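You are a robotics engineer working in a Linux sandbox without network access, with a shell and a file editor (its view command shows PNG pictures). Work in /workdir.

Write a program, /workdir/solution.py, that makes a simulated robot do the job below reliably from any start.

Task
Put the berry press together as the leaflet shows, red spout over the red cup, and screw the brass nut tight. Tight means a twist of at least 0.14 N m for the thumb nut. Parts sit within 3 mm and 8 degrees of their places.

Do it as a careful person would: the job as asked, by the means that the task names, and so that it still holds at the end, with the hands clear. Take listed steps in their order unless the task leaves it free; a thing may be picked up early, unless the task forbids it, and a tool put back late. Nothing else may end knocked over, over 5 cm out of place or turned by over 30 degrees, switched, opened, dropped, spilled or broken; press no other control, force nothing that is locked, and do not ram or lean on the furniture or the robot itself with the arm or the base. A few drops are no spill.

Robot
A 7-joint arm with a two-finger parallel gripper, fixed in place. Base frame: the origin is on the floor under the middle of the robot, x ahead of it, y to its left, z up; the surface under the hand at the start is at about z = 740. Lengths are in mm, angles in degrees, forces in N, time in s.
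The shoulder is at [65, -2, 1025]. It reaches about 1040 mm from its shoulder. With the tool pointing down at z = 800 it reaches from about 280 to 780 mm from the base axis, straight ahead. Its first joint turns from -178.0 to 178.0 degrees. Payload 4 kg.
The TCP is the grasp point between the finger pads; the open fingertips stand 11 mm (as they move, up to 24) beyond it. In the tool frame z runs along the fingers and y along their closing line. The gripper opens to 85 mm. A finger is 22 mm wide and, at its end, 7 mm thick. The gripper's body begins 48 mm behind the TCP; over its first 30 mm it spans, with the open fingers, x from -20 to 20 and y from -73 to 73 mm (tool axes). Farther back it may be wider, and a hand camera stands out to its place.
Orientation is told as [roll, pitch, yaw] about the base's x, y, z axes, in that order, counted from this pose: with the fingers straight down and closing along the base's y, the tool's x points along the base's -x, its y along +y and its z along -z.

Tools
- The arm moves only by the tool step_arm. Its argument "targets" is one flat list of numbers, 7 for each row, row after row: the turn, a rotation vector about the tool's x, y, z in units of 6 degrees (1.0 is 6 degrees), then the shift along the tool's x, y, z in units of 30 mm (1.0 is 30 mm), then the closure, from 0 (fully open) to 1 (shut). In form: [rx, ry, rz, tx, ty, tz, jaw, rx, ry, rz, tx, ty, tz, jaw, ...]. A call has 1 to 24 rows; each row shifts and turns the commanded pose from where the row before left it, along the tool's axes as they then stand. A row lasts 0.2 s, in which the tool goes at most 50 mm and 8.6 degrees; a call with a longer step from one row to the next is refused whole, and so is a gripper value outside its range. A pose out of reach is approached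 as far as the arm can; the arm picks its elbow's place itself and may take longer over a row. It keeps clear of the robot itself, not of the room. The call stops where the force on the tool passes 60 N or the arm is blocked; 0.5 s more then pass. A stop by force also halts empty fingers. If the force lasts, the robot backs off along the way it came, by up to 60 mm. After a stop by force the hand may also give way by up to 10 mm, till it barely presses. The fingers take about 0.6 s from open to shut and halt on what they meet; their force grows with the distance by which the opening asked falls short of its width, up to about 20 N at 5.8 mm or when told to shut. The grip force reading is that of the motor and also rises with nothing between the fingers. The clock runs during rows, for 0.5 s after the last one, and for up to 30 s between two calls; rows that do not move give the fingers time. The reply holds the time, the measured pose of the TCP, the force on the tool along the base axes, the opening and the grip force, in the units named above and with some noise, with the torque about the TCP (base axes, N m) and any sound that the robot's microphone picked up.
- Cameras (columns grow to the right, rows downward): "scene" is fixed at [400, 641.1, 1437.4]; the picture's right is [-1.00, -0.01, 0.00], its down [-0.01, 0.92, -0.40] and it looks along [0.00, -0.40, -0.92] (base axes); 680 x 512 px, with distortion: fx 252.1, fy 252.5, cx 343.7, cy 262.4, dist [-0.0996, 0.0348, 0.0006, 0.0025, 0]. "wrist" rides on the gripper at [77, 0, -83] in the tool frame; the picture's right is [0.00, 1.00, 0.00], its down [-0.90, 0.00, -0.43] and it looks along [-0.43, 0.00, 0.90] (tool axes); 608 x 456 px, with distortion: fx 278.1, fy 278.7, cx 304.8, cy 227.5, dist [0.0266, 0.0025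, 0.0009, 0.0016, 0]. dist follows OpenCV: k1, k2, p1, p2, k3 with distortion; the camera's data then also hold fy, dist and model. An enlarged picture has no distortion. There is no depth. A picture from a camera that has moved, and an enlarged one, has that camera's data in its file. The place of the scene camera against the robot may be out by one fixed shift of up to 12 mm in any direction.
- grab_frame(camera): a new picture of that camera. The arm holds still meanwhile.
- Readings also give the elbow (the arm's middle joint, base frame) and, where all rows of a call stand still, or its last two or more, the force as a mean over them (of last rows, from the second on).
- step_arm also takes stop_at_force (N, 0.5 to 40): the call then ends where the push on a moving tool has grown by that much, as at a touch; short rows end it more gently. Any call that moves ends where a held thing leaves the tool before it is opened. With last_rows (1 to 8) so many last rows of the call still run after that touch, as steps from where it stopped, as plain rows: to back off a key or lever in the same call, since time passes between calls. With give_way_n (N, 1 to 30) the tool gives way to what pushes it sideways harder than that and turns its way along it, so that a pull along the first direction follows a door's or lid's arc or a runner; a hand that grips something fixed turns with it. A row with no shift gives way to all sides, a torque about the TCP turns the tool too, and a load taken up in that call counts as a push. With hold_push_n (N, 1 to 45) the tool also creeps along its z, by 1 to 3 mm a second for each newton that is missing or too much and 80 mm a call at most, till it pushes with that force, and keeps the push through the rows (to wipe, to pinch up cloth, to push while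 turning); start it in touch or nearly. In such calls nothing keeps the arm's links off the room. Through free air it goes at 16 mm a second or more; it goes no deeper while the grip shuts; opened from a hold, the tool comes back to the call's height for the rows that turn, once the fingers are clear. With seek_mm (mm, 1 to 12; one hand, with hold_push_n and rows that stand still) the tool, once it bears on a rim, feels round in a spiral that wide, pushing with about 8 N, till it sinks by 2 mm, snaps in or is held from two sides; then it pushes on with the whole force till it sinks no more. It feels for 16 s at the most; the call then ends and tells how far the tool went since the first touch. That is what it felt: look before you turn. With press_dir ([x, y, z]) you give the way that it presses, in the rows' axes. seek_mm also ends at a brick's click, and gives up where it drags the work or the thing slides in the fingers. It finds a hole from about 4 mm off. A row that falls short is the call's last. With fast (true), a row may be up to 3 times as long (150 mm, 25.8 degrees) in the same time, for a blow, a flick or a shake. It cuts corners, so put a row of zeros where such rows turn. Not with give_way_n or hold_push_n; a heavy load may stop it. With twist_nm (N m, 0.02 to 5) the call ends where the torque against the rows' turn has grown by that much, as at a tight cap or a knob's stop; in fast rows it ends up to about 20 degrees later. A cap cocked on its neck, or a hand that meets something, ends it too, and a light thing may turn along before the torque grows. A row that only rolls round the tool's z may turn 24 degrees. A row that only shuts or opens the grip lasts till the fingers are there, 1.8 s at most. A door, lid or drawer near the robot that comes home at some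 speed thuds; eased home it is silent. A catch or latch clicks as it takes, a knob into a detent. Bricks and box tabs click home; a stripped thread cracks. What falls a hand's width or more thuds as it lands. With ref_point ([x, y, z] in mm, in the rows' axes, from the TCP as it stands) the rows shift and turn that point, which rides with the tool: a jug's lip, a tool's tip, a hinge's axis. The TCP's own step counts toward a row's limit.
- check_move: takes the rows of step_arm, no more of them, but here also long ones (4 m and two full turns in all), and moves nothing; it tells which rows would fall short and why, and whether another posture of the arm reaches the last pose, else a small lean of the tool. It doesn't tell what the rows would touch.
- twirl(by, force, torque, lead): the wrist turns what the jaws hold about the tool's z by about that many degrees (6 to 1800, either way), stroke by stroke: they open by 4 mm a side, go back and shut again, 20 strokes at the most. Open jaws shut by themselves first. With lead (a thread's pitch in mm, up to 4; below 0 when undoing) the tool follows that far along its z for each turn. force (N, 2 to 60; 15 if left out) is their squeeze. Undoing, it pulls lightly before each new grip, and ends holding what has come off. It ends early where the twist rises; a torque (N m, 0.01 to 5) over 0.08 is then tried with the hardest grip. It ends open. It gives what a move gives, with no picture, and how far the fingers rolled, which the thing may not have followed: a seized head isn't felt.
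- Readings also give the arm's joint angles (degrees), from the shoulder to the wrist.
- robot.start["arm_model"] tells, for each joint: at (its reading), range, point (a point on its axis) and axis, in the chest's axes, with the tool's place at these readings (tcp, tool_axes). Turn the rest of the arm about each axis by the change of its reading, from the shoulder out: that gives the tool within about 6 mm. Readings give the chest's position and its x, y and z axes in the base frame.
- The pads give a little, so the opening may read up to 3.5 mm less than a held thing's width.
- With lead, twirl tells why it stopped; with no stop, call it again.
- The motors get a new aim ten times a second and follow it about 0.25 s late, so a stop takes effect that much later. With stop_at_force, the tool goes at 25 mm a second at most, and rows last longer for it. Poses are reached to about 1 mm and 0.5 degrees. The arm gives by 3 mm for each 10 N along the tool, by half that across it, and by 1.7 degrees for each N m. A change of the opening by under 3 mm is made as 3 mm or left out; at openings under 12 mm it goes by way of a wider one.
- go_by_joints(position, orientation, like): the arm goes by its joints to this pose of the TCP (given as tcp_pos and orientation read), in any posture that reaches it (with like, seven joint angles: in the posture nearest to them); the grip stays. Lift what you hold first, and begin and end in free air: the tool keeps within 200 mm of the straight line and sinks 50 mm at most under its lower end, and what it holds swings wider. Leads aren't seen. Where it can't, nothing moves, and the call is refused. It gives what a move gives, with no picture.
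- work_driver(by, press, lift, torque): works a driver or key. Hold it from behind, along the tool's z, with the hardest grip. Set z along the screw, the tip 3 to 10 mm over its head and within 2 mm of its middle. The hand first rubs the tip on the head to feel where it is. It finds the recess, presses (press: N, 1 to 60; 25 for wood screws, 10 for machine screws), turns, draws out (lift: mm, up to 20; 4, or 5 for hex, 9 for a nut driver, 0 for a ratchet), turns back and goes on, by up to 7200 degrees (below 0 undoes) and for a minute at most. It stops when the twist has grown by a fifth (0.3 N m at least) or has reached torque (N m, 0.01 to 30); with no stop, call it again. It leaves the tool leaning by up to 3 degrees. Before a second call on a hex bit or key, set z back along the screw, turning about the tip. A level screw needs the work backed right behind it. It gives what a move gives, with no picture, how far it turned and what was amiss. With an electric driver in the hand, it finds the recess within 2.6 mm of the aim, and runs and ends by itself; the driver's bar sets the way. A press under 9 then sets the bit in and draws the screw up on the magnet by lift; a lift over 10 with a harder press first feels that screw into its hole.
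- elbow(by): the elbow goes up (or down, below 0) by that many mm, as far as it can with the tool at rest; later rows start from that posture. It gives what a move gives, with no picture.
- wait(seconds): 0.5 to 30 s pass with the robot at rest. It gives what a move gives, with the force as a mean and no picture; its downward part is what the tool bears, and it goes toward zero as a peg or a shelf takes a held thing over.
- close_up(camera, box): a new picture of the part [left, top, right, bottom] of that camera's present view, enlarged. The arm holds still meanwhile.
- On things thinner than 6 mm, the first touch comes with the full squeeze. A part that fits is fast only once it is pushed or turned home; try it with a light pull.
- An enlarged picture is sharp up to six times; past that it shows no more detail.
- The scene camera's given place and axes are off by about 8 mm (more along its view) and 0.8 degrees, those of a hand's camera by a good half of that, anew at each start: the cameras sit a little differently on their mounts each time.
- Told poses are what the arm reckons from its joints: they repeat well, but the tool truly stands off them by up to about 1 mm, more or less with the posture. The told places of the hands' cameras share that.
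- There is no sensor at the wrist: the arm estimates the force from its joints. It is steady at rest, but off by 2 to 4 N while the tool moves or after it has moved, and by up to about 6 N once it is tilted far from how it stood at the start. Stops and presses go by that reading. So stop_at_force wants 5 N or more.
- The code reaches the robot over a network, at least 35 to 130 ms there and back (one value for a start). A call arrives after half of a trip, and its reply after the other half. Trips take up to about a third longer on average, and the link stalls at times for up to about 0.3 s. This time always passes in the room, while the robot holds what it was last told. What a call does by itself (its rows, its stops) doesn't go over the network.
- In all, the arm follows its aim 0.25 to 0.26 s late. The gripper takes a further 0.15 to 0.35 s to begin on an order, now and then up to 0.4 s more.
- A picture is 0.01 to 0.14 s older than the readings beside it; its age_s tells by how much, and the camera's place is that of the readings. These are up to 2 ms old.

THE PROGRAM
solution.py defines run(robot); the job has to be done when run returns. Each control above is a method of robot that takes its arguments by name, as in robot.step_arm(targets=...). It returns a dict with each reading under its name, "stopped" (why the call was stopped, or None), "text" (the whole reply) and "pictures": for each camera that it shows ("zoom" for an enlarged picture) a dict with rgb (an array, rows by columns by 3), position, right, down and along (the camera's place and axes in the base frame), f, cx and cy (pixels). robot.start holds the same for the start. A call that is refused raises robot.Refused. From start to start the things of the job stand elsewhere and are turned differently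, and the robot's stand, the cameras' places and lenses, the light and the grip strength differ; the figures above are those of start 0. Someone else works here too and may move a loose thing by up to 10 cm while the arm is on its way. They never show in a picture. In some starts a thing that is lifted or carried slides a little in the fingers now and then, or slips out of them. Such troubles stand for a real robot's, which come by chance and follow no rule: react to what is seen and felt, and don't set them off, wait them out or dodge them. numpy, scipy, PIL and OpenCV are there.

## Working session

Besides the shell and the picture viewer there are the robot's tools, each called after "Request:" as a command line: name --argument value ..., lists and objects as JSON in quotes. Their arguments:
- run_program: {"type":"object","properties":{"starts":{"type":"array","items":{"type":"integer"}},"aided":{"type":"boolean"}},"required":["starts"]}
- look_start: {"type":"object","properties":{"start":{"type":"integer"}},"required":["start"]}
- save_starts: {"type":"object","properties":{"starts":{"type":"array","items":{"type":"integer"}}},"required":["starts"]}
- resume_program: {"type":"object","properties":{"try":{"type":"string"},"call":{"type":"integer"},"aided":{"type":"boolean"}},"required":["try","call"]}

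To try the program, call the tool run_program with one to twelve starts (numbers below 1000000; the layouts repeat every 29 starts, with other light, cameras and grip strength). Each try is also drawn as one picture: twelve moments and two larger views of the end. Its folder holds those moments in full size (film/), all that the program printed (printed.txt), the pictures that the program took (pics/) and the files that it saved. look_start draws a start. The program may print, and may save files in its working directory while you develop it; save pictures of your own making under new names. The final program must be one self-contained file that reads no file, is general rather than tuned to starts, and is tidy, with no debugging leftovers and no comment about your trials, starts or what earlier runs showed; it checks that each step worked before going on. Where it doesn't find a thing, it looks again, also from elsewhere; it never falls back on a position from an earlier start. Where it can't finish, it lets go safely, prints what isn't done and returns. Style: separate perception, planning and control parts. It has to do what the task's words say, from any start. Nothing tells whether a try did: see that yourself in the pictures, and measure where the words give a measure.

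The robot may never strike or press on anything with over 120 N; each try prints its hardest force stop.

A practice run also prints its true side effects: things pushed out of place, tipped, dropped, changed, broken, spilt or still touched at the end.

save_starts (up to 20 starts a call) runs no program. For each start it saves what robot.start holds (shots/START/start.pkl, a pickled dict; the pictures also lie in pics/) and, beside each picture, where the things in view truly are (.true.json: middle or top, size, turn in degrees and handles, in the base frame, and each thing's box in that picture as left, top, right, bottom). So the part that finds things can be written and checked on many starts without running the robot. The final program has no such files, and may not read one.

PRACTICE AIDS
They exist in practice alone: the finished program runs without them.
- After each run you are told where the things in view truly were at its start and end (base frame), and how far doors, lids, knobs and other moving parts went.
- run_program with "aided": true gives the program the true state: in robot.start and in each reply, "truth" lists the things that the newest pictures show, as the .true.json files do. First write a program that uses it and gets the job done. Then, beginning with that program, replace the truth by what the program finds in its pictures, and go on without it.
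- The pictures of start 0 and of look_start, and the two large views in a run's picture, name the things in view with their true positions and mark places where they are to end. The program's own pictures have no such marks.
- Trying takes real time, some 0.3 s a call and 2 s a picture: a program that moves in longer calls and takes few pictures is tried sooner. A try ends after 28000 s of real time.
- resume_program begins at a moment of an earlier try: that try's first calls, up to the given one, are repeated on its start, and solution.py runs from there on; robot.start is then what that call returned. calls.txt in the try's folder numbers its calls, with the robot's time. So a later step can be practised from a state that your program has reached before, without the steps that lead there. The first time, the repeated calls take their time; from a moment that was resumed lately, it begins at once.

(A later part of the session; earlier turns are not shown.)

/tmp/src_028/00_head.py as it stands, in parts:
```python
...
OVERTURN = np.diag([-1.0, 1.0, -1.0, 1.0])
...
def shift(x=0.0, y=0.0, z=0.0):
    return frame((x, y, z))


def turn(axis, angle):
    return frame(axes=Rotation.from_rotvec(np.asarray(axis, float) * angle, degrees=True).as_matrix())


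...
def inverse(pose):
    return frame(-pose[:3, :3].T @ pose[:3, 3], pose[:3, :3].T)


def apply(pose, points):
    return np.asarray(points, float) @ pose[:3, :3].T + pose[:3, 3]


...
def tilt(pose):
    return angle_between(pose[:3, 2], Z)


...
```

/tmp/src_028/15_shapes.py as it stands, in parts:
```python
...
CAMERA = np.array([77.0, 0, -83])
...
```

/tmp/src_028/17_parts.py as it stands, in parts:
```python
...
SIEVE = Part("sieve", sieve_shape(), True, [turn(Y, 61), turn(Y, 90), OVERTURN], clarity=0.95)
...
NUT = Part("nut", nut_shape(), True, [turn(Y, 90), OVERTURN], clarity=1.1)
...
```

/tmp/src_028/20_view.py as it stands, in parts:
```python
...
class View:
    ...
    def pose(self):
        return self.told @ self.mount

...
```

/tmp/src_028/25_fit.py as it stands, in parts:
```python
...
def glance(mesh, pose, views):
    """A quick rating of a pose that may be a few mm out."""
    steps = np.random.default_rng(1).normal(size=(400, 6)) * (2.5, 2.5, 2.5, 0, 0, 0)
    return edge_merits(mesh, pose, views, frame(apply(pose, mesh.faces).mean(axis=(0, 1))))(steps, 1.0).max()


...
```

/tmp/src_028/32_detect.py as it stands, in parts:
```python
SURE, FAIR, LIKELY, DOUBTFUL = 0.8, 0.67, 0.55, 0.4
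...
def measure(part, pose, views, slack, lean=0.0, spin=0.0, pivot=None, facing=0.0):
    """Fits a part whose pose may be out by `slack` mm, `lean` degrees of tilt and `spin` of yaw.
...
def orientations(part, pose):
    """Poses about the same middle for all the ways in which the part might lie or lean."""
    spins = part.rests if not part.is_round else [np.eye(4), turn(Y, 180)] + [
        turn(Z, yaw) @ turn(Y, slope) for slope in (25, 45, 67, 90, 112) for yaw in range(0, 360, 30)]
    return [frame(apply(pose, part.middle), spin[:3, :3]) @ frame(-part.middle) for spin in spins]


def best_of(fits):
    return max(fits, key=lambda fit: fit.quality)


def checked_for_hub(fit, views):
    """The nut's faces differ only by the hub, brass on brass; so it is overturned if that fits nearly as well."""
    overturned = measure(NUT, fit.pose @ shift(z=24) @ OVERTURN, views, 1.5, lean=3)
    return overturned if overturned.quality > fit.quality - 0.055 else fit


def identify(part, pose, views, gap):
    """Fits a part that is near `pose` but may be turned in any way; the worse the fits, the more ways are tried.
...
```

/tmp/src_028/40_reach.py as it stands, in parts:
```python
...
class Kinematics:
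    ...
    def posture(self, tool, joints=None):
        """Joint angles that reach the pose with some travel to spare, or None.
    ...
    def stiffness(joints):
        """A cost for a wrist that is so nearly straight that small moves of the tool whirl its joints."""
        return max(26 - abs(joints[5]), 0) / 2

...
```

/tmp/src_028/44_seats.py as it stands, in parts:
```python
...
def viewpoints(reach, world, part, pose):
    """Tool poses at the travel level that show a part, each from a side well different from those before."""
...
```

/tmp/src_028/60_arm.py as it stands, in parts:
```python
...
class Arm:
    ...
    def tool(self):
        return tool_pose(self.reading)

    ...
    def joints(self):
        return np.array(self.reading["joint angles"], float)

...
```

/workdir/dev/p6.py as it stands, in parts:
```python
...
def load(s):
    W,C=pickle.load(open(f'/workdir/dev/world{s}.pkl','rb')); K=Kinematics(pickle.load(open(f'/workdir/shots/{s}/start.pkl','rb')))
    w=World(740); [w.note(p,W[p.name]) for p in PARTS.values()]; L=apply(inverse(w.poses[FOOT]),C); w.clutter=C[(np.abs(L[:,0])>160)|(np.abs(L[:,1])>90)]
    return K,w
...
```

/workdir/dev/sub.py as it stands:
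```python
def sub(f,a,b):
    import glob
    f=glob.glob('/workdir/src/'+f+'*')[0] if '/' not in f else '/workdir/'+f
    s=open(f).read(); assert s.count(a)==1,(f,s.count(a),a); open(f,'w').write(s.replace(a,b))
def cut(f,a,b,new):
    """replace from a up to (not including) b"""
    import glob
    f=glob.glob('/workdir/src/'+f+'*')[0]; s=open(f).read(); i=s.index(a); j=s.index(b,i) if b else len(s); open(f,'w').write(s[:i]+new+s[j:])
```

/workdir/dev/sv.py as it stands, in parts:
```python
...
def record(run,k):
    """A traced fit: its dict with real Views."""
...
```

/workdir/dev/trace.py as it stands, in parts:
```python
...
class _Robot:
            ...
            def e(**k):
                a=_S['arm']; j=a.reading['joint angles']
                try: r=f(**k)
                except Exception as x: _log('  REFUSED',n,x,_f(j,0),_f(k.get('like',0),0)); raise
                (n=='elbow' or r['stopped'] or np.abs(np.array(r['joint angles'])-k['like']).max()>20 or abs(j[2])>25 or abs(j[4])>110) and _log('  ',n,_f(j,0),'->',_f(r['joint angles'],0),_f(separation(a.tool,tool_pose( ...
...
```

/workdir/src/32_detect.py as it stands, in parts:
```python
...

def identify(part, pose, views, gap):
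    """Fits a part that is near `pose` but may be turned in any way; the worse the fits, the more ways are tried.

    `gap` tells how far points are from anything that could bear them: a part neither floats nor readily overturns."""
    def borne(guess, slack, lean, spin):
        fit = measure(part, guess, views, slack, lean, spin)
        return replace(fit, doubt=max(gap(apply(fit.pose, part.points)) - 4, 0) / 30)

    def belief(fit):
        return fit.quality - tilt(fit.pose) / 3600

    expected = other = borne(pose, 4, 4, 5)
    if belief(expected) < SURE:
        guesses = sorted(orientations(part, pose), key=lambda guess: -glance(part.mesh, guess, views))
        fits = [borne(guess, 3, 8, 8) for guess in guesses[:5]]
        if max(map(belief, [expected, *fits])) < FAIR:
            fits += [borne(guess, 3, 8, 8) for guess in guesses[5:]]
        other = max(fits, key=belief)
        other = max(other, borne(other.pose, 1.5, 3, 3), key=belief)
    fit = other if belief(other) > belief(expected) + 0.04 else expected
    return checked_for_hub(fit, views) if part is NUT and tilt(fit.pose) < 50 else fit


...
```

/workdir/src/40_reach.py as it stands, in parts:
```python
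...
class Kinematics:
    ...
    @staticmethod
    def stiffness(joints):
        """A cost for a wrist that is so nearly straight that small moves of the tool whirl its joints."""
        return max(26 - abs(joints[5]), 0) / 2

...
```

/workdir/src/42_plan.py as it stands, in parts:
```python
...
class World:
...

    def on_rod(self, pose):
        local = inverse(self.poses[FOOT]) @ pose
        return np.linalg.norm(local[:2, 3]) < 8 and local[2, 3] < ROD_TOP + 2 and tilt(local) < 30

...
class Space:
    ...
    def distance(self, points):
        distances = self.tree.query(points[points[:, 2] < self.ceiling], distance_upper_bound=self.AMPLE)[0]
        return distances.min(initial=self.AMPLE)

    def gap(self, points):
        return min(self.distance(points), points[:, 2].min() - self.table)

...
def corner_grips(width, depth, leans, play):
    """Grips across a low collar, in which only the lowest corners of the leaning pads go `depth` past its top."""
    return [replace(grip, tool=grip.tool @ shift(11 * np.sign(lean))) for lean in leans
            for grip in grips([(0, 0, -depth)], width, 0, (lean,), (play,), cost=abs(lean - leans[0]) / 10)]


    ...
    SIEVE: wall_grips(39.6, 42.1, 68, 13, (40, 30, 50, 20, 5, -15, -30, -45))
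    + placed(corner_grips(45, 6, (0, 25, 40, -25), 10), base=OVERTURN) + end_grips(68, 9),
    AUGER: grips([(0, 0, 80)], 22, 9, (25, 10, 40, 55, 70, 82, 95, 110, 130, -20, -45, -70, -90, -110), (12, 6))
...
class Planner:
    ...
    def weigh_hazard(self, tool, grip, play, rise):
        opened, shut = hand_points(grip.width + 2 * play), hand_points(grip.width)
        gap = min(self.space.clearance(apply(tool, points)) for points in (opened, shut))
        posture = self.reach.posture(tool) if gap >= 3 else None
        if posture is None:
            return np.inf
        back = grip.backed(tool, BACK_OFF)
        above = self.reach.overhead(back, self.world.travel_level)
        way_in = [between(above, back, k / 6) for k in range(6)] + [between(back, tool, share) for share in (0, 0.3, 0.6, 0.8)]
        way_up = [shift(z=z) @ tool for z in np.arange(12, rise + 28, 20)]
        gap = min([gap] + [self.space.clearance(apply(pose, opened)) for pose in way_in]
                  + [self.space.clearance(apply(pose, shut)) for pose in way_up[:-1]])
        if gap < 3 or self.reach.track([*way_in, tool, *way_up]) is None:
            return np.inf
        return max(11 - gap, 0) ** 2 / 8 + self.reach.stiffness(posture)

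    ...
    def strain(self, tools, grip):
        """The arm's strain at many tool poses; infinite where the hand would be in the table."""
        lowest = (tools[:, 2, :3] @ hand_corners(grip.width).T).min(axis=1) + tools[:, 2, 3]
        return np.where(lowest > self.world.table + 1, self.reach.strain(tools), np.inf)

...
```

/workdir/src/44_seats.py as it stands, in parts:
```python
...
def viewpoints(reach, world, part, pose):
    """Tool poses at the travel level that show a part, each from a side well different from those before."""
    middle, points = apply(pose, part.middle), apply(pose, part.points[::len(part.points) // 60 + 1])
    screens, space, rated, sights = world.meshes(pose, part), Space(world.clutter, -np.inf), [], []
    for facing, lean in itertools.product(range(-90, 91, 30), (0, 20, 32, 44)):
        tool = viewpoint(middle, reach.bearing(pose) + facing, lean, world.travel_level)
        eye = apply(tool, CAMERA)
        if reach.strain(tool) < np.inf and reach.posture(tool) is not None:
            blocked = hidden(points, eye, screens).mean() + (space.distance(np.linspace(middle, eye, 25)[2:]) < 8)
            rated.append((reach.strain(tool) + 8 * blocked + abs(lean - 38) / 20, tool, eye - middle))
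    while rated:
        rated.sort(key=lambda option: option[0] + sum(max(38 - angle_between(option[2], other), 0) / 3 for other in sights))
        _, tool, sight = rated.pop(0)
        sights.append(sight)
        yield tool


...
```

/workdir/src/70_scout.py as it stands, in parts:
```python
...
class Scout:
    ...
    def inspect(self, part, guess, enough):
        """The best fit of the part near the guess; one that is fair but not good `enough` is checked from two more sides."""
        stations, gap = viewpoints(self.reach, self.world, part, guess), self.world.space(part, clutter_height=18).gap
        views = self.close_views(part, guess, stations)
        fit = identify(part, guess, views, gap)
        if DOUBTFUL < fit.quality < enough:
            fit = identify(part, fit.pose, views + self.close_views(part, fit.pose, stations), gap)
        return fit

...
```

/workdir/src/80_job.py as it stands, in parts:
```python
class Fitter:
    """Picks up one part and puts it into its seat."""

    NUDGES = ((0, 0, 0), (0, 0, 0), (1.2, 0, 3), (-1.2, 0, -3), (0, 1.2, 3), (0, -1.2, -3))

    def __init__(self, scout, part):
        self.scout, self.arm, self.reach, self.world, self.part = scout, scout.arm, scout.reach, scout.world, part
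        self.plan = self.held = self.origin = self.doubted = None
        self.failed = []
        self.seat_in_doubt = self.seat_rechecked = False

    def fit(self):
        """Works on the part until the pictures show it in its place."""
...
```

```bash
cd /workdir; cat > dev/h1r.py <<'E'
import pickle,numpy as np
R=sum([pickle.load(open(f'/tmp/h1_{k}.pkl','rb')) for k in (0,1)],[])
print(len(R))
for p in sorted({r['part'] for r in R}):
    a=[r for r in R if r['part']==p and r['free'][0]>0.5]
    still=[r for r in a if np.linalg.norm(r['free'][3][:3])<2.5 and np.linalg.norm(r['free'][3][3:])<3]
    s=f'{p[:6]:6} n{len(a)} still{len(still)}'
    for n in ('exp','stay','near','free'):
        t=np.array([abs(r[n][1]-r['tt']) for r in still]); e=np.array([np.linalg.norm(r[n][2][:2]) for r in still]); q=np.array([r[n][0] for r in still])
        s+=f' | {n} q{np.median(q):.2f} t{t.mean():.2f}/{t.max():.1f} e{e.mean():.2f}/{e.max():.1f}'
    print(s)
print()
for r in R:
    m=r['free'][3]
    if np.linalg.norm(m[:3])>2.0 or np.linalg.norm(m[3:])>(1.3 if r['part']=='auger' else 3):
        print(r['run'][1:].replace('_start','_'),r['k'],r['part'][:5],'mv',m.round(0).astype(int),'tt',r['tt'],*[f"{n[0]} {r[n][0]:.2f} t{r[n][1]:.1f} e{np.linalg.norm(r[n][2]):.1f}" for n in ('stay','near','free')])
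E
python dev/h1r.py
```

```text
815
auger  n91 still81 | exp q0.00 t0.57/3.3 e1.21/3.4 | stay q0.86 t0.58/2.9 e1.22/3.4 | near q0.87 t0.59/2.1 e1.22/3.2 | free q0.87 t0.56/2.1 e1.22/3.1
bowl   n136 still128 | exp q0.00 t0.41/2.4 e1.00/3.0 | stay q0.97 t0.36/2.3 e0.85/2.8 | near q0.97 t0.35/1.6 e0.82/2.8 | free q0.80 t0.37/1.0 e0.86/3.0
crank  n86 still73 | exp q0.00 t0.87/3.0 e1.16/2.9 | stay q0.89 t0.80/2.7 e0.99/2.0 | near q0.90 t0.76/1.6 e0.93/2.0 | free q0.89 t0.68/1.9 e1.17/3.2
hopper n158 still138 | exp q0.00 t0.30/2.3 e0.94/3.7 | stay q0.85 t0.29/1.9 e0.87/4.1 | near q0.86 t0.22/0.8 e0.85/3.3 | free q0.86 t0.21/0.7 e0.88/3.5
juice  n40 still30 | exp q0.00 t0.76/1.0 e1.63/3.1 | stay q0.80 t0.58/0.9 e1.56/3.1 | near q0.88 t0.26/0.9 e1.37/3.0 | free q0.72 t0.85/1.0 e1.58/3.1
nut    n59 still52 | exp q0.00 t0.78/3.2 e0.84/2.0 | stay q0.89 t0.84/3.4 e0.83/1.7 | near q0.89 t0.95/2.3 e0.87/1.9 | free q0.89 t0.97/2.3 e0.91/1.9
pulp c n146 still114 | exp q0.00 t24.71/87.0 e316.78/1113.5 | stay q0.88 t24.64/86.9 e316.81/1113.7 | near q0.92 t24.25/86.9 e316.72/1113.7 | free q0.81 t24.67/86.9 e316.86/1113.7
sieve  n92 still88 | exp q0.00 t0.77/2.7 e1.21/3.9 | stay q0.96 t0.71/2.9 e1.10/3.6 | near q0.97 t0.51/2.6 e1.00/3.5 | free q0.94 t0.47/2.4 e1.06/3.4

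25_12 5 pulp  mv [0 2 1 1 1 0] tt 0 s 0.53 t0.6 e2.5 n 0.66 t1.8 e1.4 f 0.67 t1.3 e0.7
25_12 13 juice mv [-2  1  3  0  0  0] tt 0 s 0.60 t0.9 e1.3 n 0.64 t1.6 e1.0 f 0.81 t0.9 e3.6
25_12 21 bowl mv [-1  1  1  1  0  1] tt 1 s 0.86 t0.5 e2.1 n 0.96 t1.8 e1.5 f 0.81 t1.9 e2.0
25_12 41 auger mv [0 2 1 0 0 0] tt 1 s 0.46 t0.2 e1.7 n 0.53 t1.8 e1.1 f 0.89 t0.7 e1.5
25_12 67 crank mv [-1  2  3  1  0  0] tt 0 s 0.83 t0.9 e1.4 n 0.85 t1.9 e3.0 f 0.85 t0.5 e1.9
25_12 69 crank mv [ 2  0  4  0 -4  0] tt 4 s 0.74 t0.5 e2.5 n 0.77 t0.7 e2.3 f 0.83 t3.9 e2.1
25_12 82 nut mv [1 0 3 0 1 0] tt 91 s 0.55 t90.3 e3.5 n 0.70 t95.7 e2.2 f 0.87 t90.8 e1.3
25_14 6 pulp  mv [-2  2  3  0 -1  0] tt 0 s 0.55 t0.9 e4.9 n 0.68 t1.1 e4.3 f 0.85 t0.9 e3.4
25_14 15 juice mv [-2  2  3  0  1  0] tt 0 s 0.56 t1.1 e4.6 n 0.64 t1.7 e4.1 f 0.74 t0.7 e2.4
25_14 26 bowl mv [-2  2  3 -1  0 -1] tt 1 s 0.55 t0.3 e7.3 n 0.72 t1.6 e5.9 f 0.78 t0.8 e4.3
25_14 39 sieve mv [-3 -1  2  0  2  0] tt 2 s 0.50 t0.1 e6.0 n 0.99 t2.6 e3.8 f 0.90 t1.7 e4.6
25_14 58 auger mv [ 1  0 -3  0  1  0] tt 0 s 0.67 t0.6 e3.1 n 0.75 t0.2 e3.1 f 0.85 t0.3 e3.5
25_14 71 hoppe mv [-1  2  2  2 -1  0] tt 2 s 0.56 t0.6 e4.6 n 0.91 t2.2 e3.9 f 0.91 t2.3 e4.2
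25_29 13 juice mv [-3  0  3  0  1  0] tt 0 s 0.93 t0.1 e0.6 n 0.93 t0.2 e0.6 f 0.73 t1.0 e3.0
25_29 21 bowl mv [-2  0  1  0  3  3] tt 3 s 0.64 t0.2 e2.9 n 0.66 t0.8 e3.4 f 0.75 t3.2 e1.2
25_29 32 sieve mv [ 1  0 -2  1 -1  1] tt 2 s 0.61 t1.2 e2.2 n 0.63 t1.9 e2.3 f 0.81 t1.3 e1.5
25_29 34 sieve mv [-1  1  2  1 -1  1] tt 1 s 0.84 t0.6 e1.3 n 0.97 t1.5 e0.6 f 0.85 t1.2 e1.1
25_29 44 auger mv [ 1  0 -2  0  1  0] tt 0 s 0.89 t0.2 e2.4 n 0.89 t0.5 e0.8 f 0.89 t0.5 e0.8
25_29 70 crank mv [-2  0  5  0 -2  0] tt 0 s 0.98 t1.0 e0.5 n 0.97 t0.8 e1.5 f 0.90 t1.1 e2.3
25_33 13 juice mv [-2  0  3  0  0  0] tt 0 s 0.92 t0.5 e0.3 n 0.93 t0.2 e0.3 f 0.79 t1.0 e2.4
25_33 26 bowl mv [ 11   0   9  12   0 -15] tt 0 s 0.96 t0.3 e0.8 n 0.96 t0.4 e0.8 f 0.68 t0.2 e1.8
25_33 27 bowl mv [-10  -4  -9 -12  -2  14] tt 1 s 0.88 t0.4 e1.3 n 0.96 t1.2 e1.1 f 0.78 t1.1 e2.2
25_33 28 bowl mv [ 11   0  10  12   1 -15] tt 1 s 0.65 t0.7 e3.2 n 0.68 t0.4 e3.4 f 0.72 t1.2 e2.2
25_33 31 bowl mv [-10  -4  -9 -10  -1  16] tt 2 s 0.88 t1.1 e2.0 n 0.95 t2.3 e1.5 f 0.75 t2.8 e1.9
25_33 57 sieve mv [ 2  1  0  1 -1  1] tt 2 s 0.37 t0.2 e1.6 n 0.90 t1.7 e1.2 f 0.83 t1.1 e2.1
25_33 66 auger mv [0 0 1 1 2 1] tt 0 s 0.73 t0.0 e0.5 n 0.72 t0.5 e0.4 f 0.79 t1.9 e1.2
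25_33 68 auger mv [ 0  0  0 -1 -1  0] tt 2 s 0.79 t0.1 e2.0 n 0.80 t0.1 e2.0 f 0.82 t1.5 e0.7
25_33 92 crank mv [-2  1  2  0  2  1] tt 0 s 0.77 t0.4 e1.8 n 0.88 t0.8 e1.3 f 0.88 t2.6 e1.8
25_37 5 pulp  mv [-1  0  2 -1  1  0] tt 0 s 0.61 t0.1 e1.7 n 0.62 t0.4 e1.8 f 0.86 t1.0 e2.0
25_37 13 juice mv [-3  1  3  0  0  0] tt 0 s 0.93 t0.4 e1.4 n 0.94 t0.1 e1.7 f 0.77 t1.1 e4.3
25_37 41 auger mv [-3  0  3  0 -1  0] tt 109 s 0.87 t109.7 e1.2 n 0.87 t109.6 e1.4 f 0.94 t108.8 e3.4
25_37 75 crank mv [ 0  0  4 -1  2  0] tt 0 s 0.81 t1.7 e0.7 n 0.80 t1.2 e0.6 f 0.90 t0.8 e1.4
25_37 84 nut mv [ 1  1  0  0 -5  0] tt 1 s 0.84 t6.2 e1.0 n 0.90 t1.8 e0.7 f 0.90 t1.5 e0.6
27_1 61 auger mv [-1  0  4  0  1  0] tt 0 s 0.89 t0.4 e2.5 n 0.82 t1.0 e2.2 f 0.92 t1.4 e4.8
27_1 62 auger mv [ 8  0 -2  0 -5  0] tt 103 s 0.61 t108.8 e8.7 n 0.54 t110.2 e9.7 f 0.93 t104.0 e4.0
27_1 94 hoppe mv [ 2 -1  0 -1 -1 -1] tt 2 s 0.38 t0.6 e1.2 n 0.90 t2.2 e0.4 f 0.91 t2.2 e0.4
27_1 95 hoppe mv [-3 -2  4 -5  0 -1] tt 130 s 0.43 t134.9 e2.7 n 0.50 t133.0 e3.1 f 0.93 t130.4 e1.0
27_1 100 hoppe mv [-3 -1  2 -2  2  2] tt 3 s 0.39 t0.2 e3.3 n 0.47 t0.3 e4.7 f 0.85 t3.2 e0.3
27_1 107 hoppe mv [ 0  0  4 -3  0  0] tt 131 s 0.52 t134.4 e2.5 n 0.66 t133.2 e2.2 f 0.88 t131.6 e1.0
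27_1 120 crank mv [ 1  0 -2  1  0  1] tt 0 s 0.94 t0.6 e1.2 n 0.93 t1.0 e1.7 f 0.94 t1.0 e1.7
27_11 16 pulp  mv [-2 -1  1  0  1  0] tt 180 s 0.99 t179.7 e1.8 n 1.00 t179.5 e2.7 f 1.02 t178.8 e2.2
27_11 34 bowl mv [-1 -1  2  0  0  1] tt 1 s 0.89 t0.7 e1.0 n 0.92 t1.5 e1.2 f 0.94 t1.2 e1.5
27_11 40 bowl mv [ 1  1  1  2  0 -1] tt 89 s 0.78 t89.7 e0.6 n 0.77 t89.4 e0.9 f 0.92 t89.1 e1.1
27_11 66 auger mv [ 2 -1 -2  0 -1  0] tt 0 s 0.84 t0.6 e1.6 n 0.80 t1.3 e1.2 f 0.81 t0.7 e2.9
27_11 72 auger mv [ 2 -1 -3  0  0  0] tt 106 s 0.81 t105.9 e0.8 n 0.85 t104.2 e2.0 f 0.89 t106.0 e3.1
27_11 80 hoppe mv [ 1 -2  0 -4 -2 -2] tt 5 s 0.32 t0.2 e2.9 n 0.34 t0.9 e2.6 f 0.84 t4.6 e1.6
27_11 86 hoppe mv [-3 -2  1 -3  2  2] tt 4 s 0.35 t0.6 e3.1 n 0.40 t1.0 e2.9 f 0.85 t4.4 e2.0
27_11 92 hoppe mv [-4 -2  1 -4  2  3] tt 5 s 0.25 t0.3 e4.2 n 0.29 t0.2 e5.4 f 0.83 t4.8 e1.3
27_11 98 hoppe mv [-3 -2  1 -3  2  3] tt 5 s 0.32 t0.4 e2.7 n 0.34 t0.5 e2.5 f 0.82 t4.8 e0.9
27_11 115 crank mv [ 1 -2 -1 -4 -1 -1] tt 0 s 0.77 t1.5 e1.2 n 0.83 t0.7 e0.9 f 0.89 t0.7 e1.6
29_1 66 hoppe mv [-1  1  3  2 -1  0] tt 86 s 0.59 t87.6 e2.0 n 0.90 t86.3 e0.4 f 0.90 t86.3 e0.4
29_1 81 crank mv [-3  1  3  2  1  1] tt 91 s 0.84 t90.1 e1.6 n 0.89 t91.5 e2.2 f 0.89 t91.3 e2.1
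29_1 94 crank mv [ 0  0 -3  1  2  1] tt 1 s 0.93 t0.3 e0.7 n 0.94 t1.3 e0.5 f 0.95 t2.3 e1.5
29_15 73 auger mv [ 1 -1 -1  0  1  0] tt 1 s 0.66 t0.4 e1.5 n 0.68 t0.8 e0.9 f 0.88 t0.5 e0.9
29_15 160 crank mv [-1 -1  2  0  3  0] tt 0 s 0.74 t1.5 e1.8 n 0.88 t0.8 e1.0 f 0.88 t0.8 e1.1
25_13 5 pulp  mv [ 0  1  2  0 -1  0] tt 0 s 0.64 t0.4 e3.3 n 0.63 t0.3 e3.4 f 0.85 t0.3 e1.4
25_13 7 pulp  mv [-1 -2  1 -2  2 -1] tt 1 s 0.94 t0.4 e1.6 n 0.95 t0.9 e1.8 f 0.68 t2.7 e1.7
25_13 13 juice mv [-3  1  2  0  0  0] tt 0 s 0.93 t0.4 e1.6 n 0.94 t0.3 e1.9 f 0.70 t1.1 e4.1
25_13 26 bowl mv [-2 -1  4  0  1  0] tt 1 s 0.55 t0.1 e5.5 n 0.56 t0.6 e5.0 f 0.78 t0.8 e1.5
25_13 32 sieve mv [ 0  3  1  2 -1  1] tt 2 s 0.60 t0.8 e1.8 n 0.73 t0.6 e2.3 f 0.92 t2.4 e1.9
25_13 50 hoppe mv [-1  2  0  2  0  0] tt 2 s 0.61 t0.6 e2.5 n 0.90 t2.6 e2.3 f 0.89 t2.6 e2.3
25_13 76 crank mv [-2  2  2  0  0  0] tt 0 s 0.81 t0.2 e1.9 n 0.85 t0.8 e4.5 f 0.90 t0.3 e3.4
25_13 80 crank mv [-1  0  2 -1  0  0] tt 0 s 0.89 t0.5 e2.0 n 0.92 t1.2 e1.5 f 0.87 t1.2 e4.6
25_2 17 juice mv [-2  1  3  0  0  0] tt 0 s 0.61 t1.2 e2.4 n 0.64 t1.9 e2.4 f 0.73 t0.9 e1.9
25_2 74 crank mv [-3  0  3  1  0  0] tt 0 s 0.93 t0.2 e1.3 n 0.95 t1.4 e1.2 f 0.89 t0.5 e2.6
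25_2 85 nut mv [ 1  1  0 -1 -4  0] tt 0 s 0.83 t5.0 e3.1 n 0.89 t1.6 e1.8 f 0.88 t1.6 e2.0
25_32 8 pulp  mv [ 2 -3 -1  5  5  6] tt 2 s 0.88 t174.6 e2.8 n 1.03 t178.0 e4.4 f 0.97 t171.3 e4.3
25_32 13 pulp  mv [-1  0  2  0  0  0] tt 87 s 0.93 t85.8 e0.9 n 0.98 t86.8 e0.8 f 0.75 t85.5 e2.9
25_32 14 pulp  mv [ 1 -2 -4 -6  1 -4] tt 0 s 0.90 t0.4 e3.3 n 0.90 t0.8 e3.2 f 0.81 t7.2 e3.0
25_32 15 pulp  mv [ 0  0  0  0 -3  0] tt 8 s 0.84 t0.6 e3.5 n 0.96 t7.6 e1.5 f 0.80 t3.2 e3.1
25_32 18 pulp  mv [0 0 0 1 3 0] tt 9 s 0.83 t0.6 e3.7 n 0.93 t8.2 e1.1 f 0.81 t3.3 e2.4
25_32 21 pulp  mv [-1  1  1  6 12  3] tt 8 s 0.83 t0.7 e3.4 n 0.94 t7.7 e1.1 f 0.60 t13.9 e3.9
25_32 22 pulp  mv [ 1  0 -1 -1 -3  0] tt 9 s 0.70 t0.5 e3.6 n 0.75 t2.8 e3.3 f 0.67 t2.6 e2.8
25_32 23 pulp  mv [ 2  1 -3  4  0  2] tt 7 s 0.75 t0.2 e3.3 n 0.75 t1.8 e2.8 f 0.52 t4.4 e8.4
25_32 24 pulp  mv [-1 -2  3  1 -3  0] tt 7 s 0.56 t2.5 e9.3 n 0.61 t2.2 e8.9 f 0.00 t16.3 e20.9
25_32 30 pulp  mv [-2  0  2  2 25  1] tt 87 s 0.68 t86.6 e1.4 n 0.72 t85.1 e1.8 f 0.76 t63.2 e9.8
25_32 31 pulp  mv [ 0 -1  5 -1 -1 -1] tt 26 s 0.43 t0.5 e8.1 n 0.45 t1.2 e8.2 f 0.79 t1.6 e11.1
25_32 48 juice mv [-3  0  2  0  0  0] tt 0 s 0.84 t1.0 e1.3 n 0.94 t0.0 e1.8 f 0.80 t0.9 e4.5
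25_32 87 hoppe mv [ 0 -2 -2 -1  1 -1] tt 1 s 0.62 t1.4 e2.1 n 0.63 t1.7 e2.2 f 0.89 t1.2 e1.1
25_32 89 hoppe mv [ 1  1 11  2  0  0] tt 2 s 0.36 t0.8 e9.3 n 0.37 t1.4 e10.4 f 0.88 t2.1 e0.7
25_32 104 crank mv [-3  0  3  0  1  0] tt 0 s 0.86 t0.7 e1.0 n 0.89 t0.7 e0.9 f 0.91 t0.7 e4.1
25_35 5 pulp  mv [-1  2  0  1  1  0] tt 1 s 0.53 t0.7 e0.9 n 0.59 t1.7 e0.9 f 0.68 t0.7 e1.9
25_35 13 juice mv [-3  2  3  1  1  0] tt 0 s 0.67 t1.3 e0.7 n 0.67 t1.4 e0.8 f 0.75 t0.9 e3.1
25_35 48 auger mv [ 1  1 -2  1  0  1] tt 68 s 0.55 t67.3 e1.9 n 0.56 t67.3 e1.5 f 0.91 t68.5 e1.5
25_35 57 hoppe mv [ 1  3 -1  4  0  0] tt 4 s 0.37 t0.4 e2.6 n 0.36 t0.5 e1.6 f 0.82 t4.5 e1.6
25_35 100 crank mv [0 1 3 0 2 0] tt 0 s 0.69 t1.1 e1.9 n 0.85 t0.6 e1.9 f 0.80 t0.8 e1.7
25_35 109 nut mv [ 0  2 -1  0  4  0] tt 24 s 0.68 t20.4 e1.6 n 0.90 t24.5 e1.8 f 0.90 t24.2 e2.0
25_6 5 pulp  mv [-1  0  2  1  0  0] tt 0 s 0.93 t0.2 e0.6 n 0.93 t0.2 e0.6 f 0.77 t1.4 e1.4
25_6 7 pulp  mv [ 0 -1 -1 -1  3 -1] tt 1 s 0.94 t0.6 e1.2 n 0.94 t0.9 e1.0 f 0.76 t3.7 e0.8
25_6 13 juice mv [-3  0  2  0  0  0] tt 0 s 0.88 t0.6 e1.2 n 0.94 t0.5 e1.7 f 0.73 t0.6 e3.6
27_10 11 pulp  mv [ 0 -1  0  2 -3  2] tt 86 s 0.97 t86.8 e3.4 n 0.98 t87.9 e3.7 f 1.01 t84.6 e3.0
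27_10 12 pulp  mv [-4  0  4 -2  1 -2] tt 177 s 0.50 t179.3 e4.2 n 1.05 t176.8 e0.9 f 1.05 t176.8 e0.9
27_10 33 pulp  mv [ 18   1 -12  -1  10  -1] tt 87 s 0.57 t176.8 e1455.2 n 0.58 t176.9 e1455.7 f 0.71 t168.4 e1467.2
27_10 34 pulp  mv [ 9 -2  4  2 10  2] tt 87 s 0.58 t86.9 e1189.1 n 0.73 t86.1 e1189.6 f 0.85 t95.9 e1189.4
27_10 40 pulp  mv [ 8  0 -2  1  3  2] tt 87 s 0.41 t93.2 e1170.2 n 0.45 t93.5 e1170.0 f 0.82 t90.1 e1164.2
27_10 50 pulp  mv [ 1  0 -1  0 -4  0] tt 87 s 0.74 t0.2 e1366.7 n 0.74 t0.6 e1366.7 f 0.78 t4.5 e1367.2
27_10 51 pulp  mv [ -2   0   1   0 -28   1] tt 87 s 0.79 t3.8 e1367.4 n 0.79 t3.9 e1367.4 f 0.46 t41.3 e1366.4
27_10 56 pulp  mv [-1  0  4  0  1 -1] tt 87 s 0.54 t89.7 e1188.7 n 0.53 t88.7 e1189.3 f 0.82 t89.4 e1185.3
27_10 65 pulp  mv [ 1  0 -2  0 -4  0] tt 87 s 0.78 t0.2 e1367.0 n 0.77 t0.2 e1366.9 f 0.74 t3.7 e1367.5
27_10 66 pulp  mv [ 4  1 -7  0 -2 -1] tt 87 s 0.74 t2.9 e1367.4 n 0.74 t2.8 e1367.4 f 0.66 t5.3 e1369.4
27_10 67 pulp  mv [  2   0  -4   0 -42  -2] tt 87 s 0.76 t4.6 e1369.9 n 0.78 t5.1 e1369.8 f 0.36 t48.0 e1369.2
27_10 72 pulp  mv [-4  1  4  0  5  1] tt 87 s 0.59 t99.0 e1191.0 n 0.65 t98.2 e1189.6 f 0.73 t95.1 e1185.8
27_10 73 pulp  mv [-1  0  1  0  3 -2] tt 87 s 0.60 t86.6 e1185.9 n 0.71 t85.1 e1185.2 f 0.72 t84.2 e1183.6
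27_10 77 pulp  mv [-2  0  6  0 -4  1] tt 87 s 0.60 t90.3 e1191.4 n 0.63 t90.1 e1190.9 f 0.78 t94.7 e1187.1
27_10 87 pulp  mv [ 13   0 -13   0  -6   1] tt 87 s 0.73 t0.7 e1366.6 n 0.76 t0.0 e1366.4 f 0.72 t5.8 e1372.7
27_10 88 pulp  mv [ 0  0  1  0  6 -1] tt 87 s 0.80 t5.0 e1373.4 n 0.85 t4.6 e1373.8 f 0.00 t3.6 e1375.9
27_10 94 pulp  mv [19  1 -8  1 -3  1] tt 87 s 0.57 t94.0 e1158.6 n 0.59 t94.7 e1159.2 f 0.89 t90.4 e1173.0
27_10 99 pulp  mv [-3  1  4  2 -6  2] tt 87 s 0.36 t89.4 e1156.9 n 0.49 t90.9 e1156.4 f 0.82 t95.5 e1155.0
27_10 101 pulp  mv [ 10  -1 -16  -2  26  -2] tt 87 s 0.04 t0.6 e1351.9 n 0.04 t1.9 e1351.1 f 0.82 t26.6 e1369.8
27_10 107 pulp  mv [  0  -1  -4   5 -15   3] tt 87 s 0.83 t6.8 e1380.7 n 0.83 t6.8 e1380.7 f 0.77 t9.8 e1378.7
27_10 108 pulp  mv [-1  2  0 -4 -2 -4] tt 87 s 0.75 t7.6 e1377.8 n 0.78 t6.3 e1377.3 f 0.88 t8.5 e1375.6
27_10 109 pulp  mv [-1  0  8  3 16  2] tt 87 s 0.87 t6.0 e1374.6 n 0.87 t6.2 e1374.6 f 0.44 t13.9 e1375.7
27_10 110 pulp  mv [ 15 -49 -41  13  -6   8] tt 87 s 0.43 t11.4 e1377.2 n 0.44 t8.2 e1376.5 f 0.22 t35.4 e1285.0
27_10 120 pulp  mv [ 12   1 -12   1   7   1] tt 87 s 0.40 t175.8 e1502.3 n 0.49 t176.2 e1502.5 f 0.69 t175.3 e1510.3
27_10 126 pulp  mv [ -3   1  -3   0 -14   0] tt 87 s 0.38 t91.4 e1462.5 n 0.47 t88.9 e1463.6 f 0.85 t103.0 e1461.0
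27_10 136 bowl mv [-2  0  0  0 -1 -3] tt 90 s 0.49 t89.5 e1.3 n 0.54 t89.1 e1.1 f 0.96 t89.7 e0.8
27_10 153 sieve mv [-1  1  2  2  0  2] tt 61 s 0.83 t60.3 e2.3 n 0.96 t60.7 e1.3 f 0.97 t60.6 e1.3
27_10 162 auger mv [-2  0  6  0  2  0] tt 0 s 0.77 t0.4 e1.4 n 0.72 t0.4 e2.1 f 0.88 t1.8 e5.1
27_10 182 hoppe mv [-3  0  1 -3  2  2] tt 4 s 0.24 t0.4 e2.9 n 0.25 t0.3 e2.8 f 0.82 t4.0 e1.6
27_10 188 hoppe mv [-3  0  0 -1  2  2] tt 3 s 0.39 t0.3 e2.0 n 0.42 t0.7 e1.9 f 0.82 t2.8 e1.2
27_10 194 hoppe mv [-2 -1  3 -4  1  2] tt 5 s 0.32 t0.6 e3.5 n 0.40 t0.8 e4.9 f 0.86 t4.8 e1.1
27_10 195 hoppe mv [1 1 2 0 1 1] tt 135 s 0.63 t135.1 e2.0 n 0.75 t135.0 e1.2 f 0.79 t134.7 e2.1
27_10 208 hoppe mv [ 0 -1  3 -2  0  0] tt 2 s 0.64 t0.5 e1.0 n 0.85 t1.8 e0.8 f 0.84 t1.8 e0.8
27_10 226 crank mv [ 1  0  0  0 -4  0] tt 5 s 0.76 t0.4 e3.9 n 0.82 t1.4 e2.9 f 0.88 t3.7 e1.8
27_10 233 nut mv [ 2  0  3  0 -1  0] tt 0 s 0.39 t1.4 e3.2 n 0.39 t3.5 e3.5 f 0.89 t0.2 e1.0
27_10 239 nut mv [-1 -1  1  0  5  0] tt 145 s 0.58 t150.1 e1.6 n 0.73 t146.4 e1.8 f 0.90 t145.3 e0.7
27_10 251 nut mv [ 3  0  0 -1 -2 -1] tt 1 s 0.34 t0.5 e2.1 n 0.40 t6.5 e2.8 f 0.88 t2.3 e0.6
27_7 72 auger mv [-1  0  3  0 -4  0] tt 67 s 0.79 t67.5 e0.9 n 0.79 t71.1 e2.1 f 0.79 t71.2 e2.1
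27_7 73 auger mv [ 0  0 -1  0  3  0] tt 106 s 0.80 t108.9 e3.5 n 0.86 t106.5 e1.9 f 0.86 t106.5 e1.9
27_7 88 hoppe mv [ 3 -2  1 -4 -1 -2] tt 4 s 0.29 t0.1 e3.5 n 0.29 t0.4 e2.5 f 0.90 t4.4 e0.9
27_7 94 hoppe mv [ 3 -1  0 -2 -2 -2] tt 3 s 0.30 t0.5 e1.9 n 0.52 t2.9 e4.7 f 0.89 t2.8 e1.2
27_7 100 hoppe mv [ 3 -1  0 -3 -1 -2] tt 7 s 0.30 t3.9 e4.5 n 0.30 t3.7 e4.4 f 0.90 t6.7 e0.5
27_7 106 hoppe mv [-3 -1  2 -3  2  2] tt 4 s 0.36 t0.2 e2.4 n 0.38 t0.3 e2.8 f 0.83 t3.8 e1.5
29_11 16 sieve mv [0 0 2 1 0 1] tt 1 s 0.89 t0.0 e0.8 n 0.98 t1.3 e0.6 f 0.98 t1.3 e0.6
29_11 22 sieve mv [-1 -1  2  0  0  0] tt 59 s 0.62 t59.5 e1.2 n 0.86 t59.2 e0.8 f 0.89 t59.1 e0.8
29_11 46 sieve mv [-1  2  4 -1  0 -1] tt 60 s 0.62 t59.8 e1.9 n 0.62 t60.8 e1.3 f 0.84 t58.6 e3.2
29_11 105 crank mv [ 2  1 -1  1  0  0] tt 90 s 0.85 t90.4 e1.1 n 0.91 t90.6 e1.8 f 0.92 t90.7 e1.6
29_11 116 crank mv [ 0 -1  2 -1 -2  0] tt 90 s 0.86 t88.1 e1.6 n 0.86 t88.4 e1.5 f 0.88 t89.4 e1.0
29_7 51 auger mv [0 0 0 1 2 0] tt 0 s 0.82 t0.3 e1.1 n 0.82 t0.4 e1.1 f 0.84 t1.7 e1.7
29_7 61 auger mv [-2 -1  7 -1 13  0] tt 2 s 0.79 t0.5 e2.4 n 0.79 t0.5 e2.4 f 0.52 t12.9 e9.7
29_7 62 auger mv [-19 -33   1   0  -1   0] tt 14 s 0.49 t1.0 e9.5 n 0.50 t0.7 e9.4 f 0.37 t68.3 e43.7
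```

```bash
cd /workdir; cat > /tmp/e.py <<'E'
exec(open('/workdir/dev/sub.py').read())
cut('32','def identify(',None,'''def identify(part, pose, views, doubt):
    """Fits a part that is near `pose` but may be turned in any way; the worse the fits, the more ways are tried.

    `doubt` tells how unlikely it is for the part to stay in a pose."""
    def weighed(guess, slack, lean, spin):
        fit = measure(part, guess, views, slack, lean, spin)
        return replace(fit, doubt=doubt(fit.pose))

    def belief(fit):
        return fit.quality - tilt(fit.pose) / 3600

    expected = other = weighed(pose, 4, 4, 5)
    if belief(expected) < SURE:
        guesses = sorted(orientations(part, pose), key=lambda guess: -glance(part.mesh, guess, views))
        fits = [weighed(guess, 3, 8, 8) for guess in guesses[:5]]
        if max(map(belief, [expected, *fits])) < FAIR:
            fits += [weighed(guess, 3, 8, 8) for guess in guesses[5:]]
        if part is SIEVE:  # its band fits from either end
            fits += [weighed(fit.pose @ shift(z=106) @ OVERTURN, 3, 6, 6) for fit in (expected, best_of(fits))]
        other = max(fits, key=belief)
        other = max(other, weighed(other.pose, 1.5, 3, 3), key=belief)
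    fit = other if belief(other) > belief(expected) + 0.04 else expected
    return checked_for_hub(fit, views) if part is NUT and tilt(fit.pose) < 50 else fit


def follow_in_hand(part, pose, view, tool):
    """Fits a part that may have slid in the jaws or swung about their closing line, but more likely has not."""
    def tried(guess, slack, lean, spin):
        return measure(part, guess, [view], slack, lean, spin, pivot=tool[:3, 3])

    def better(fit, other, margin):
        return other if other.quality > fit.quality + margin else fit

    fit = better(tried(pose, 0.15, 0.05, 0.05), tried(pose, 1.5, 3, 3), 0.04)
    if fit.quality < SURE:
        fit = better(fit, tried(pose, 5, 10, 8), 0.05)
    if fit.quality < FAIR:
        swung = [tool @ turn(Y, angle) @ inverse(tool) @ pose for angle in (-45, -30, -15, 15, 30, 45)]
        fit = better(fit, best_of(tried(guess, 5, 6, 6) for guess in swung), 0.08)
    return fit
''')
sub('42','''    def on_rod(self, pose):''','''    def doubts(self, part):
        """A function that tells how unlikely it is for the part to stay in a pose: it neither floats nor balances."""
        space, slopes = self.space(part, clutter_height=18), np.array([tilt(rest) for rest in part.rests])

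        def doubt(pose):
            points = apply(pose, part.points)
            balances = np.abs(slopes - tilt(pose)).min() > 12 and space.distance(points) > 6
            return max(space.gap(points) - 4, 0) / 30 + 0.12 * balances
        return doubt

    def on_rod(self, pose):''')
sub('70','''stations, gap = viewpoints(self.reach, self.world, part, guess), self.world.space(part, clutter_height=18).gap''','''stations, doubt = viewpoints(self.reach, self.world, part, guess), self.world.doubts(part)''')
sub('70','''identify(part, guess, views, gap)''','''identify(part, guess, views, doubt)''')
sub('70','''stations), gap)''','''stations), doubt)''')
sub('42','corner_grips(45, 6, (0, 25, 40, -25), 10)','corner_grips(41.5, 6, (0, 25, 40, -25), 11)')
sub('40','''    def stiffness(joints):
        """A cost for a wrist that is so nearly straight that small moves of the tool whirl its joints."""
        return max(26 - abs(joints[5]), 0) / 2''','''    def cramp(joints):
        """A cost for an elbow that is swivelled far, and for a wrist so straight that small moves whirl its joints."""
        return max(abs(joints[2]) - 30, 0) / 5 + max(26 - abs(joints[5]), 0) / 2''')
sub('42','self.reach.stiffness(posture)','self.reach.cramp(posture)')
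sub('42','''        eye = apply(tool, CAMERA)
        if reach.strain(tool) < np.inf and reach.posture(tool) is not None:
''','''        eye, posture = apply(tool, CAMERA), reach.posture(tool) if reach.strain(tool) < np.inf else None
        if posture is not None:
''')
sub('42','''rated.append((reach.strain(tool) + 8 * blocked + abs(lean - 38) / 20, tool, eye - middle))''','''rated.append((reach.strain(tool) + reach.cramp(posture) + 8 * blocked + abs(lean - 38) / 20, tool, eye - middle))''')
sub('80','''    NUDGES = ((0, 0, 0), (0, 0, 0), (1.2, 0, 3), (-1.2, 0, -3), (0, 1.2, 3), (0, -1.2, -3))
''','''    NUDGES = ((0, 0, 0), (0, 0, 0), (1.3, 0, 3), (-1.3, 0, -3), (0, 1.3, 3), (0, -1.3, -3),
              (1.9, 1.9, 0), (-1.9, -1.9, 0), (1.9, -1.9, 0), (-1.9, 1.9, 0))
''')
E
python /tmp/e.py; cat > /tmp/t.py <<'E'
exec(open('/workdir/dev/sv.py').read())
for run,k in (('029_start15',18),('029_start15',19),('029_start15',22),('029_start1',30),('029_start7',23),('029_start7',27),('029_start11',18),('029_start11',24),('029_start7',36)):
    d=record(run,k); p=d['part']; t0=time.time(); f=identify(p,d['pose'],d['views'],d['world'].doubts(p))
    print(run,k,f'{f.quality:.2f} tilt {tilt(f.pose):.0f}',d['truth']['tilt'],(apply(f.pose,p.middle)-d['truth']['centre']).round(1),f'{time.time()-t0:.0f}s')
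for run,k in (('029_start7',51),('029_start7',61),('025_start33',66),('025_start37',84),('025_start2',85),('025_start32',89),('027_start1',100),('025_start12',69)):
    d=record(run,k); p=d['part']; v=d['views'][0]; t0=time.time(); f=follow_in_hand(p,d['pose'],v,v.tool)
    print(run,k,p.name,f'{f.quality:.2f} tilt {tilt(f.pose):.1f}',d['truth']['tilt'],(apply(f.pose,p.middle)-d['truth']['centre']).round(1),f'{time.time()-t0:.1f}s')
E
OMP_NUM_THREADS=1 python /tmp/t.py
```

```text
029_start15 18 0.43 tilt 54 59 [ -8.1  -7.1 -12.1] 13s
029_start15 19 0.92 tilt 59 59 [ 0.8 -0.5 -1.2] 27s
029_start15 22 0.92 tilt 59 59 [ 0.8 -0.6 -1.1] 14s
029_start1 30 0.45 tilt 84 59 [ 8.8  3.2 -2.4] 13s
029_start7 23 0.44 tilt 95 59 [ 7.8 -9.5 10.8] 14s
029_start7 27 0.93 tilt 59 59 [ 0.4  0.2 -1.2] 13s
029_start11 18 0.45 tilt 83 59 [-10.8  -0.9   5.9] 14s
029_start11 24 0.36 tilt 90 180 [-6.2  9.1  4.2] 13s
029_start7 36 0.18 tilt 96 0 [-47.9  53.2  12.3] 13s
029_start7 51 auger 0.72 tilt 0.3 0 [ 0.7 -0.2  0.7] 0.4s
029_start7 61 auger 0.44 tilt 12.9 2 [ 4.9  8.4 -0.6] 0.9s
025_start33 66 auger 0.68 tilt 0.2 0 [-0.5  0.1 -0.3] 0.4s
025_start37 84 nut 0.88 tilt 1.7 1 [ 0.1 -0.2 -0.6] 0.3s
025_start2 85 nut 0.87 tilt 1.5 0 [0.2 0.9 1.5] 0.3s
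025_start32 89 hopper 0.88 tilt 2.0 2 [0.1 0.3 0.1] 0.3s
027_start1 100 hopper 0.79 tilt 3.2 3 [ 0.1 -0.1 -0.3] 0.4s
025_start12 69 crank 0.84 tilt 3.4 4 [-0.9 -1.4  1.2] 0.3sTraceback (most recent call last):
  File "/tmp/e.py", line 64, in <module>
    sub('42','''        eye = apply(tool, CAMERA)
    ~~~^^^^^^^^^^^^^^^^^^^^^^^^^^^^^^^^^^^^^^^^^^
            if reach.strain(tool) < np.inf and reach.posture(tool) is not None:
            ^^^^^^^^^^^^^^^^^^^^^^^^^^^^^^^^^^^^^^^^^^^^^^^^^^^^^^^^^^^^^^^^^^^
    ''','''        eye, posture = apply(tool, CAMERA), reach.posture(tool) if reach.strain(tool) < np.inf else None
    ^^^^^^^^^^^^^^^^^^^^^^^^^^^^^^^^^^^^^^^^^^^^^^^^^^^^^^^^^^^^^^^^^^^^^^^^^^^^^^^^^^^^^^^^^^^^^^^^^^^^^^^^^^^^^^^
            if posture is not None:
            ^^^^^^^^^^^^^^^^^^^^^^^
    ''')
    ^^^^
  File "<string>", line 4, in sub
AssertionError: ('/workdir/src/42_plan.py', 0, '        eye = apply(tool, CAMERA)\n        if reach.strain(tool) < np.inf and reach.posture(tool) is not None:\n')
```

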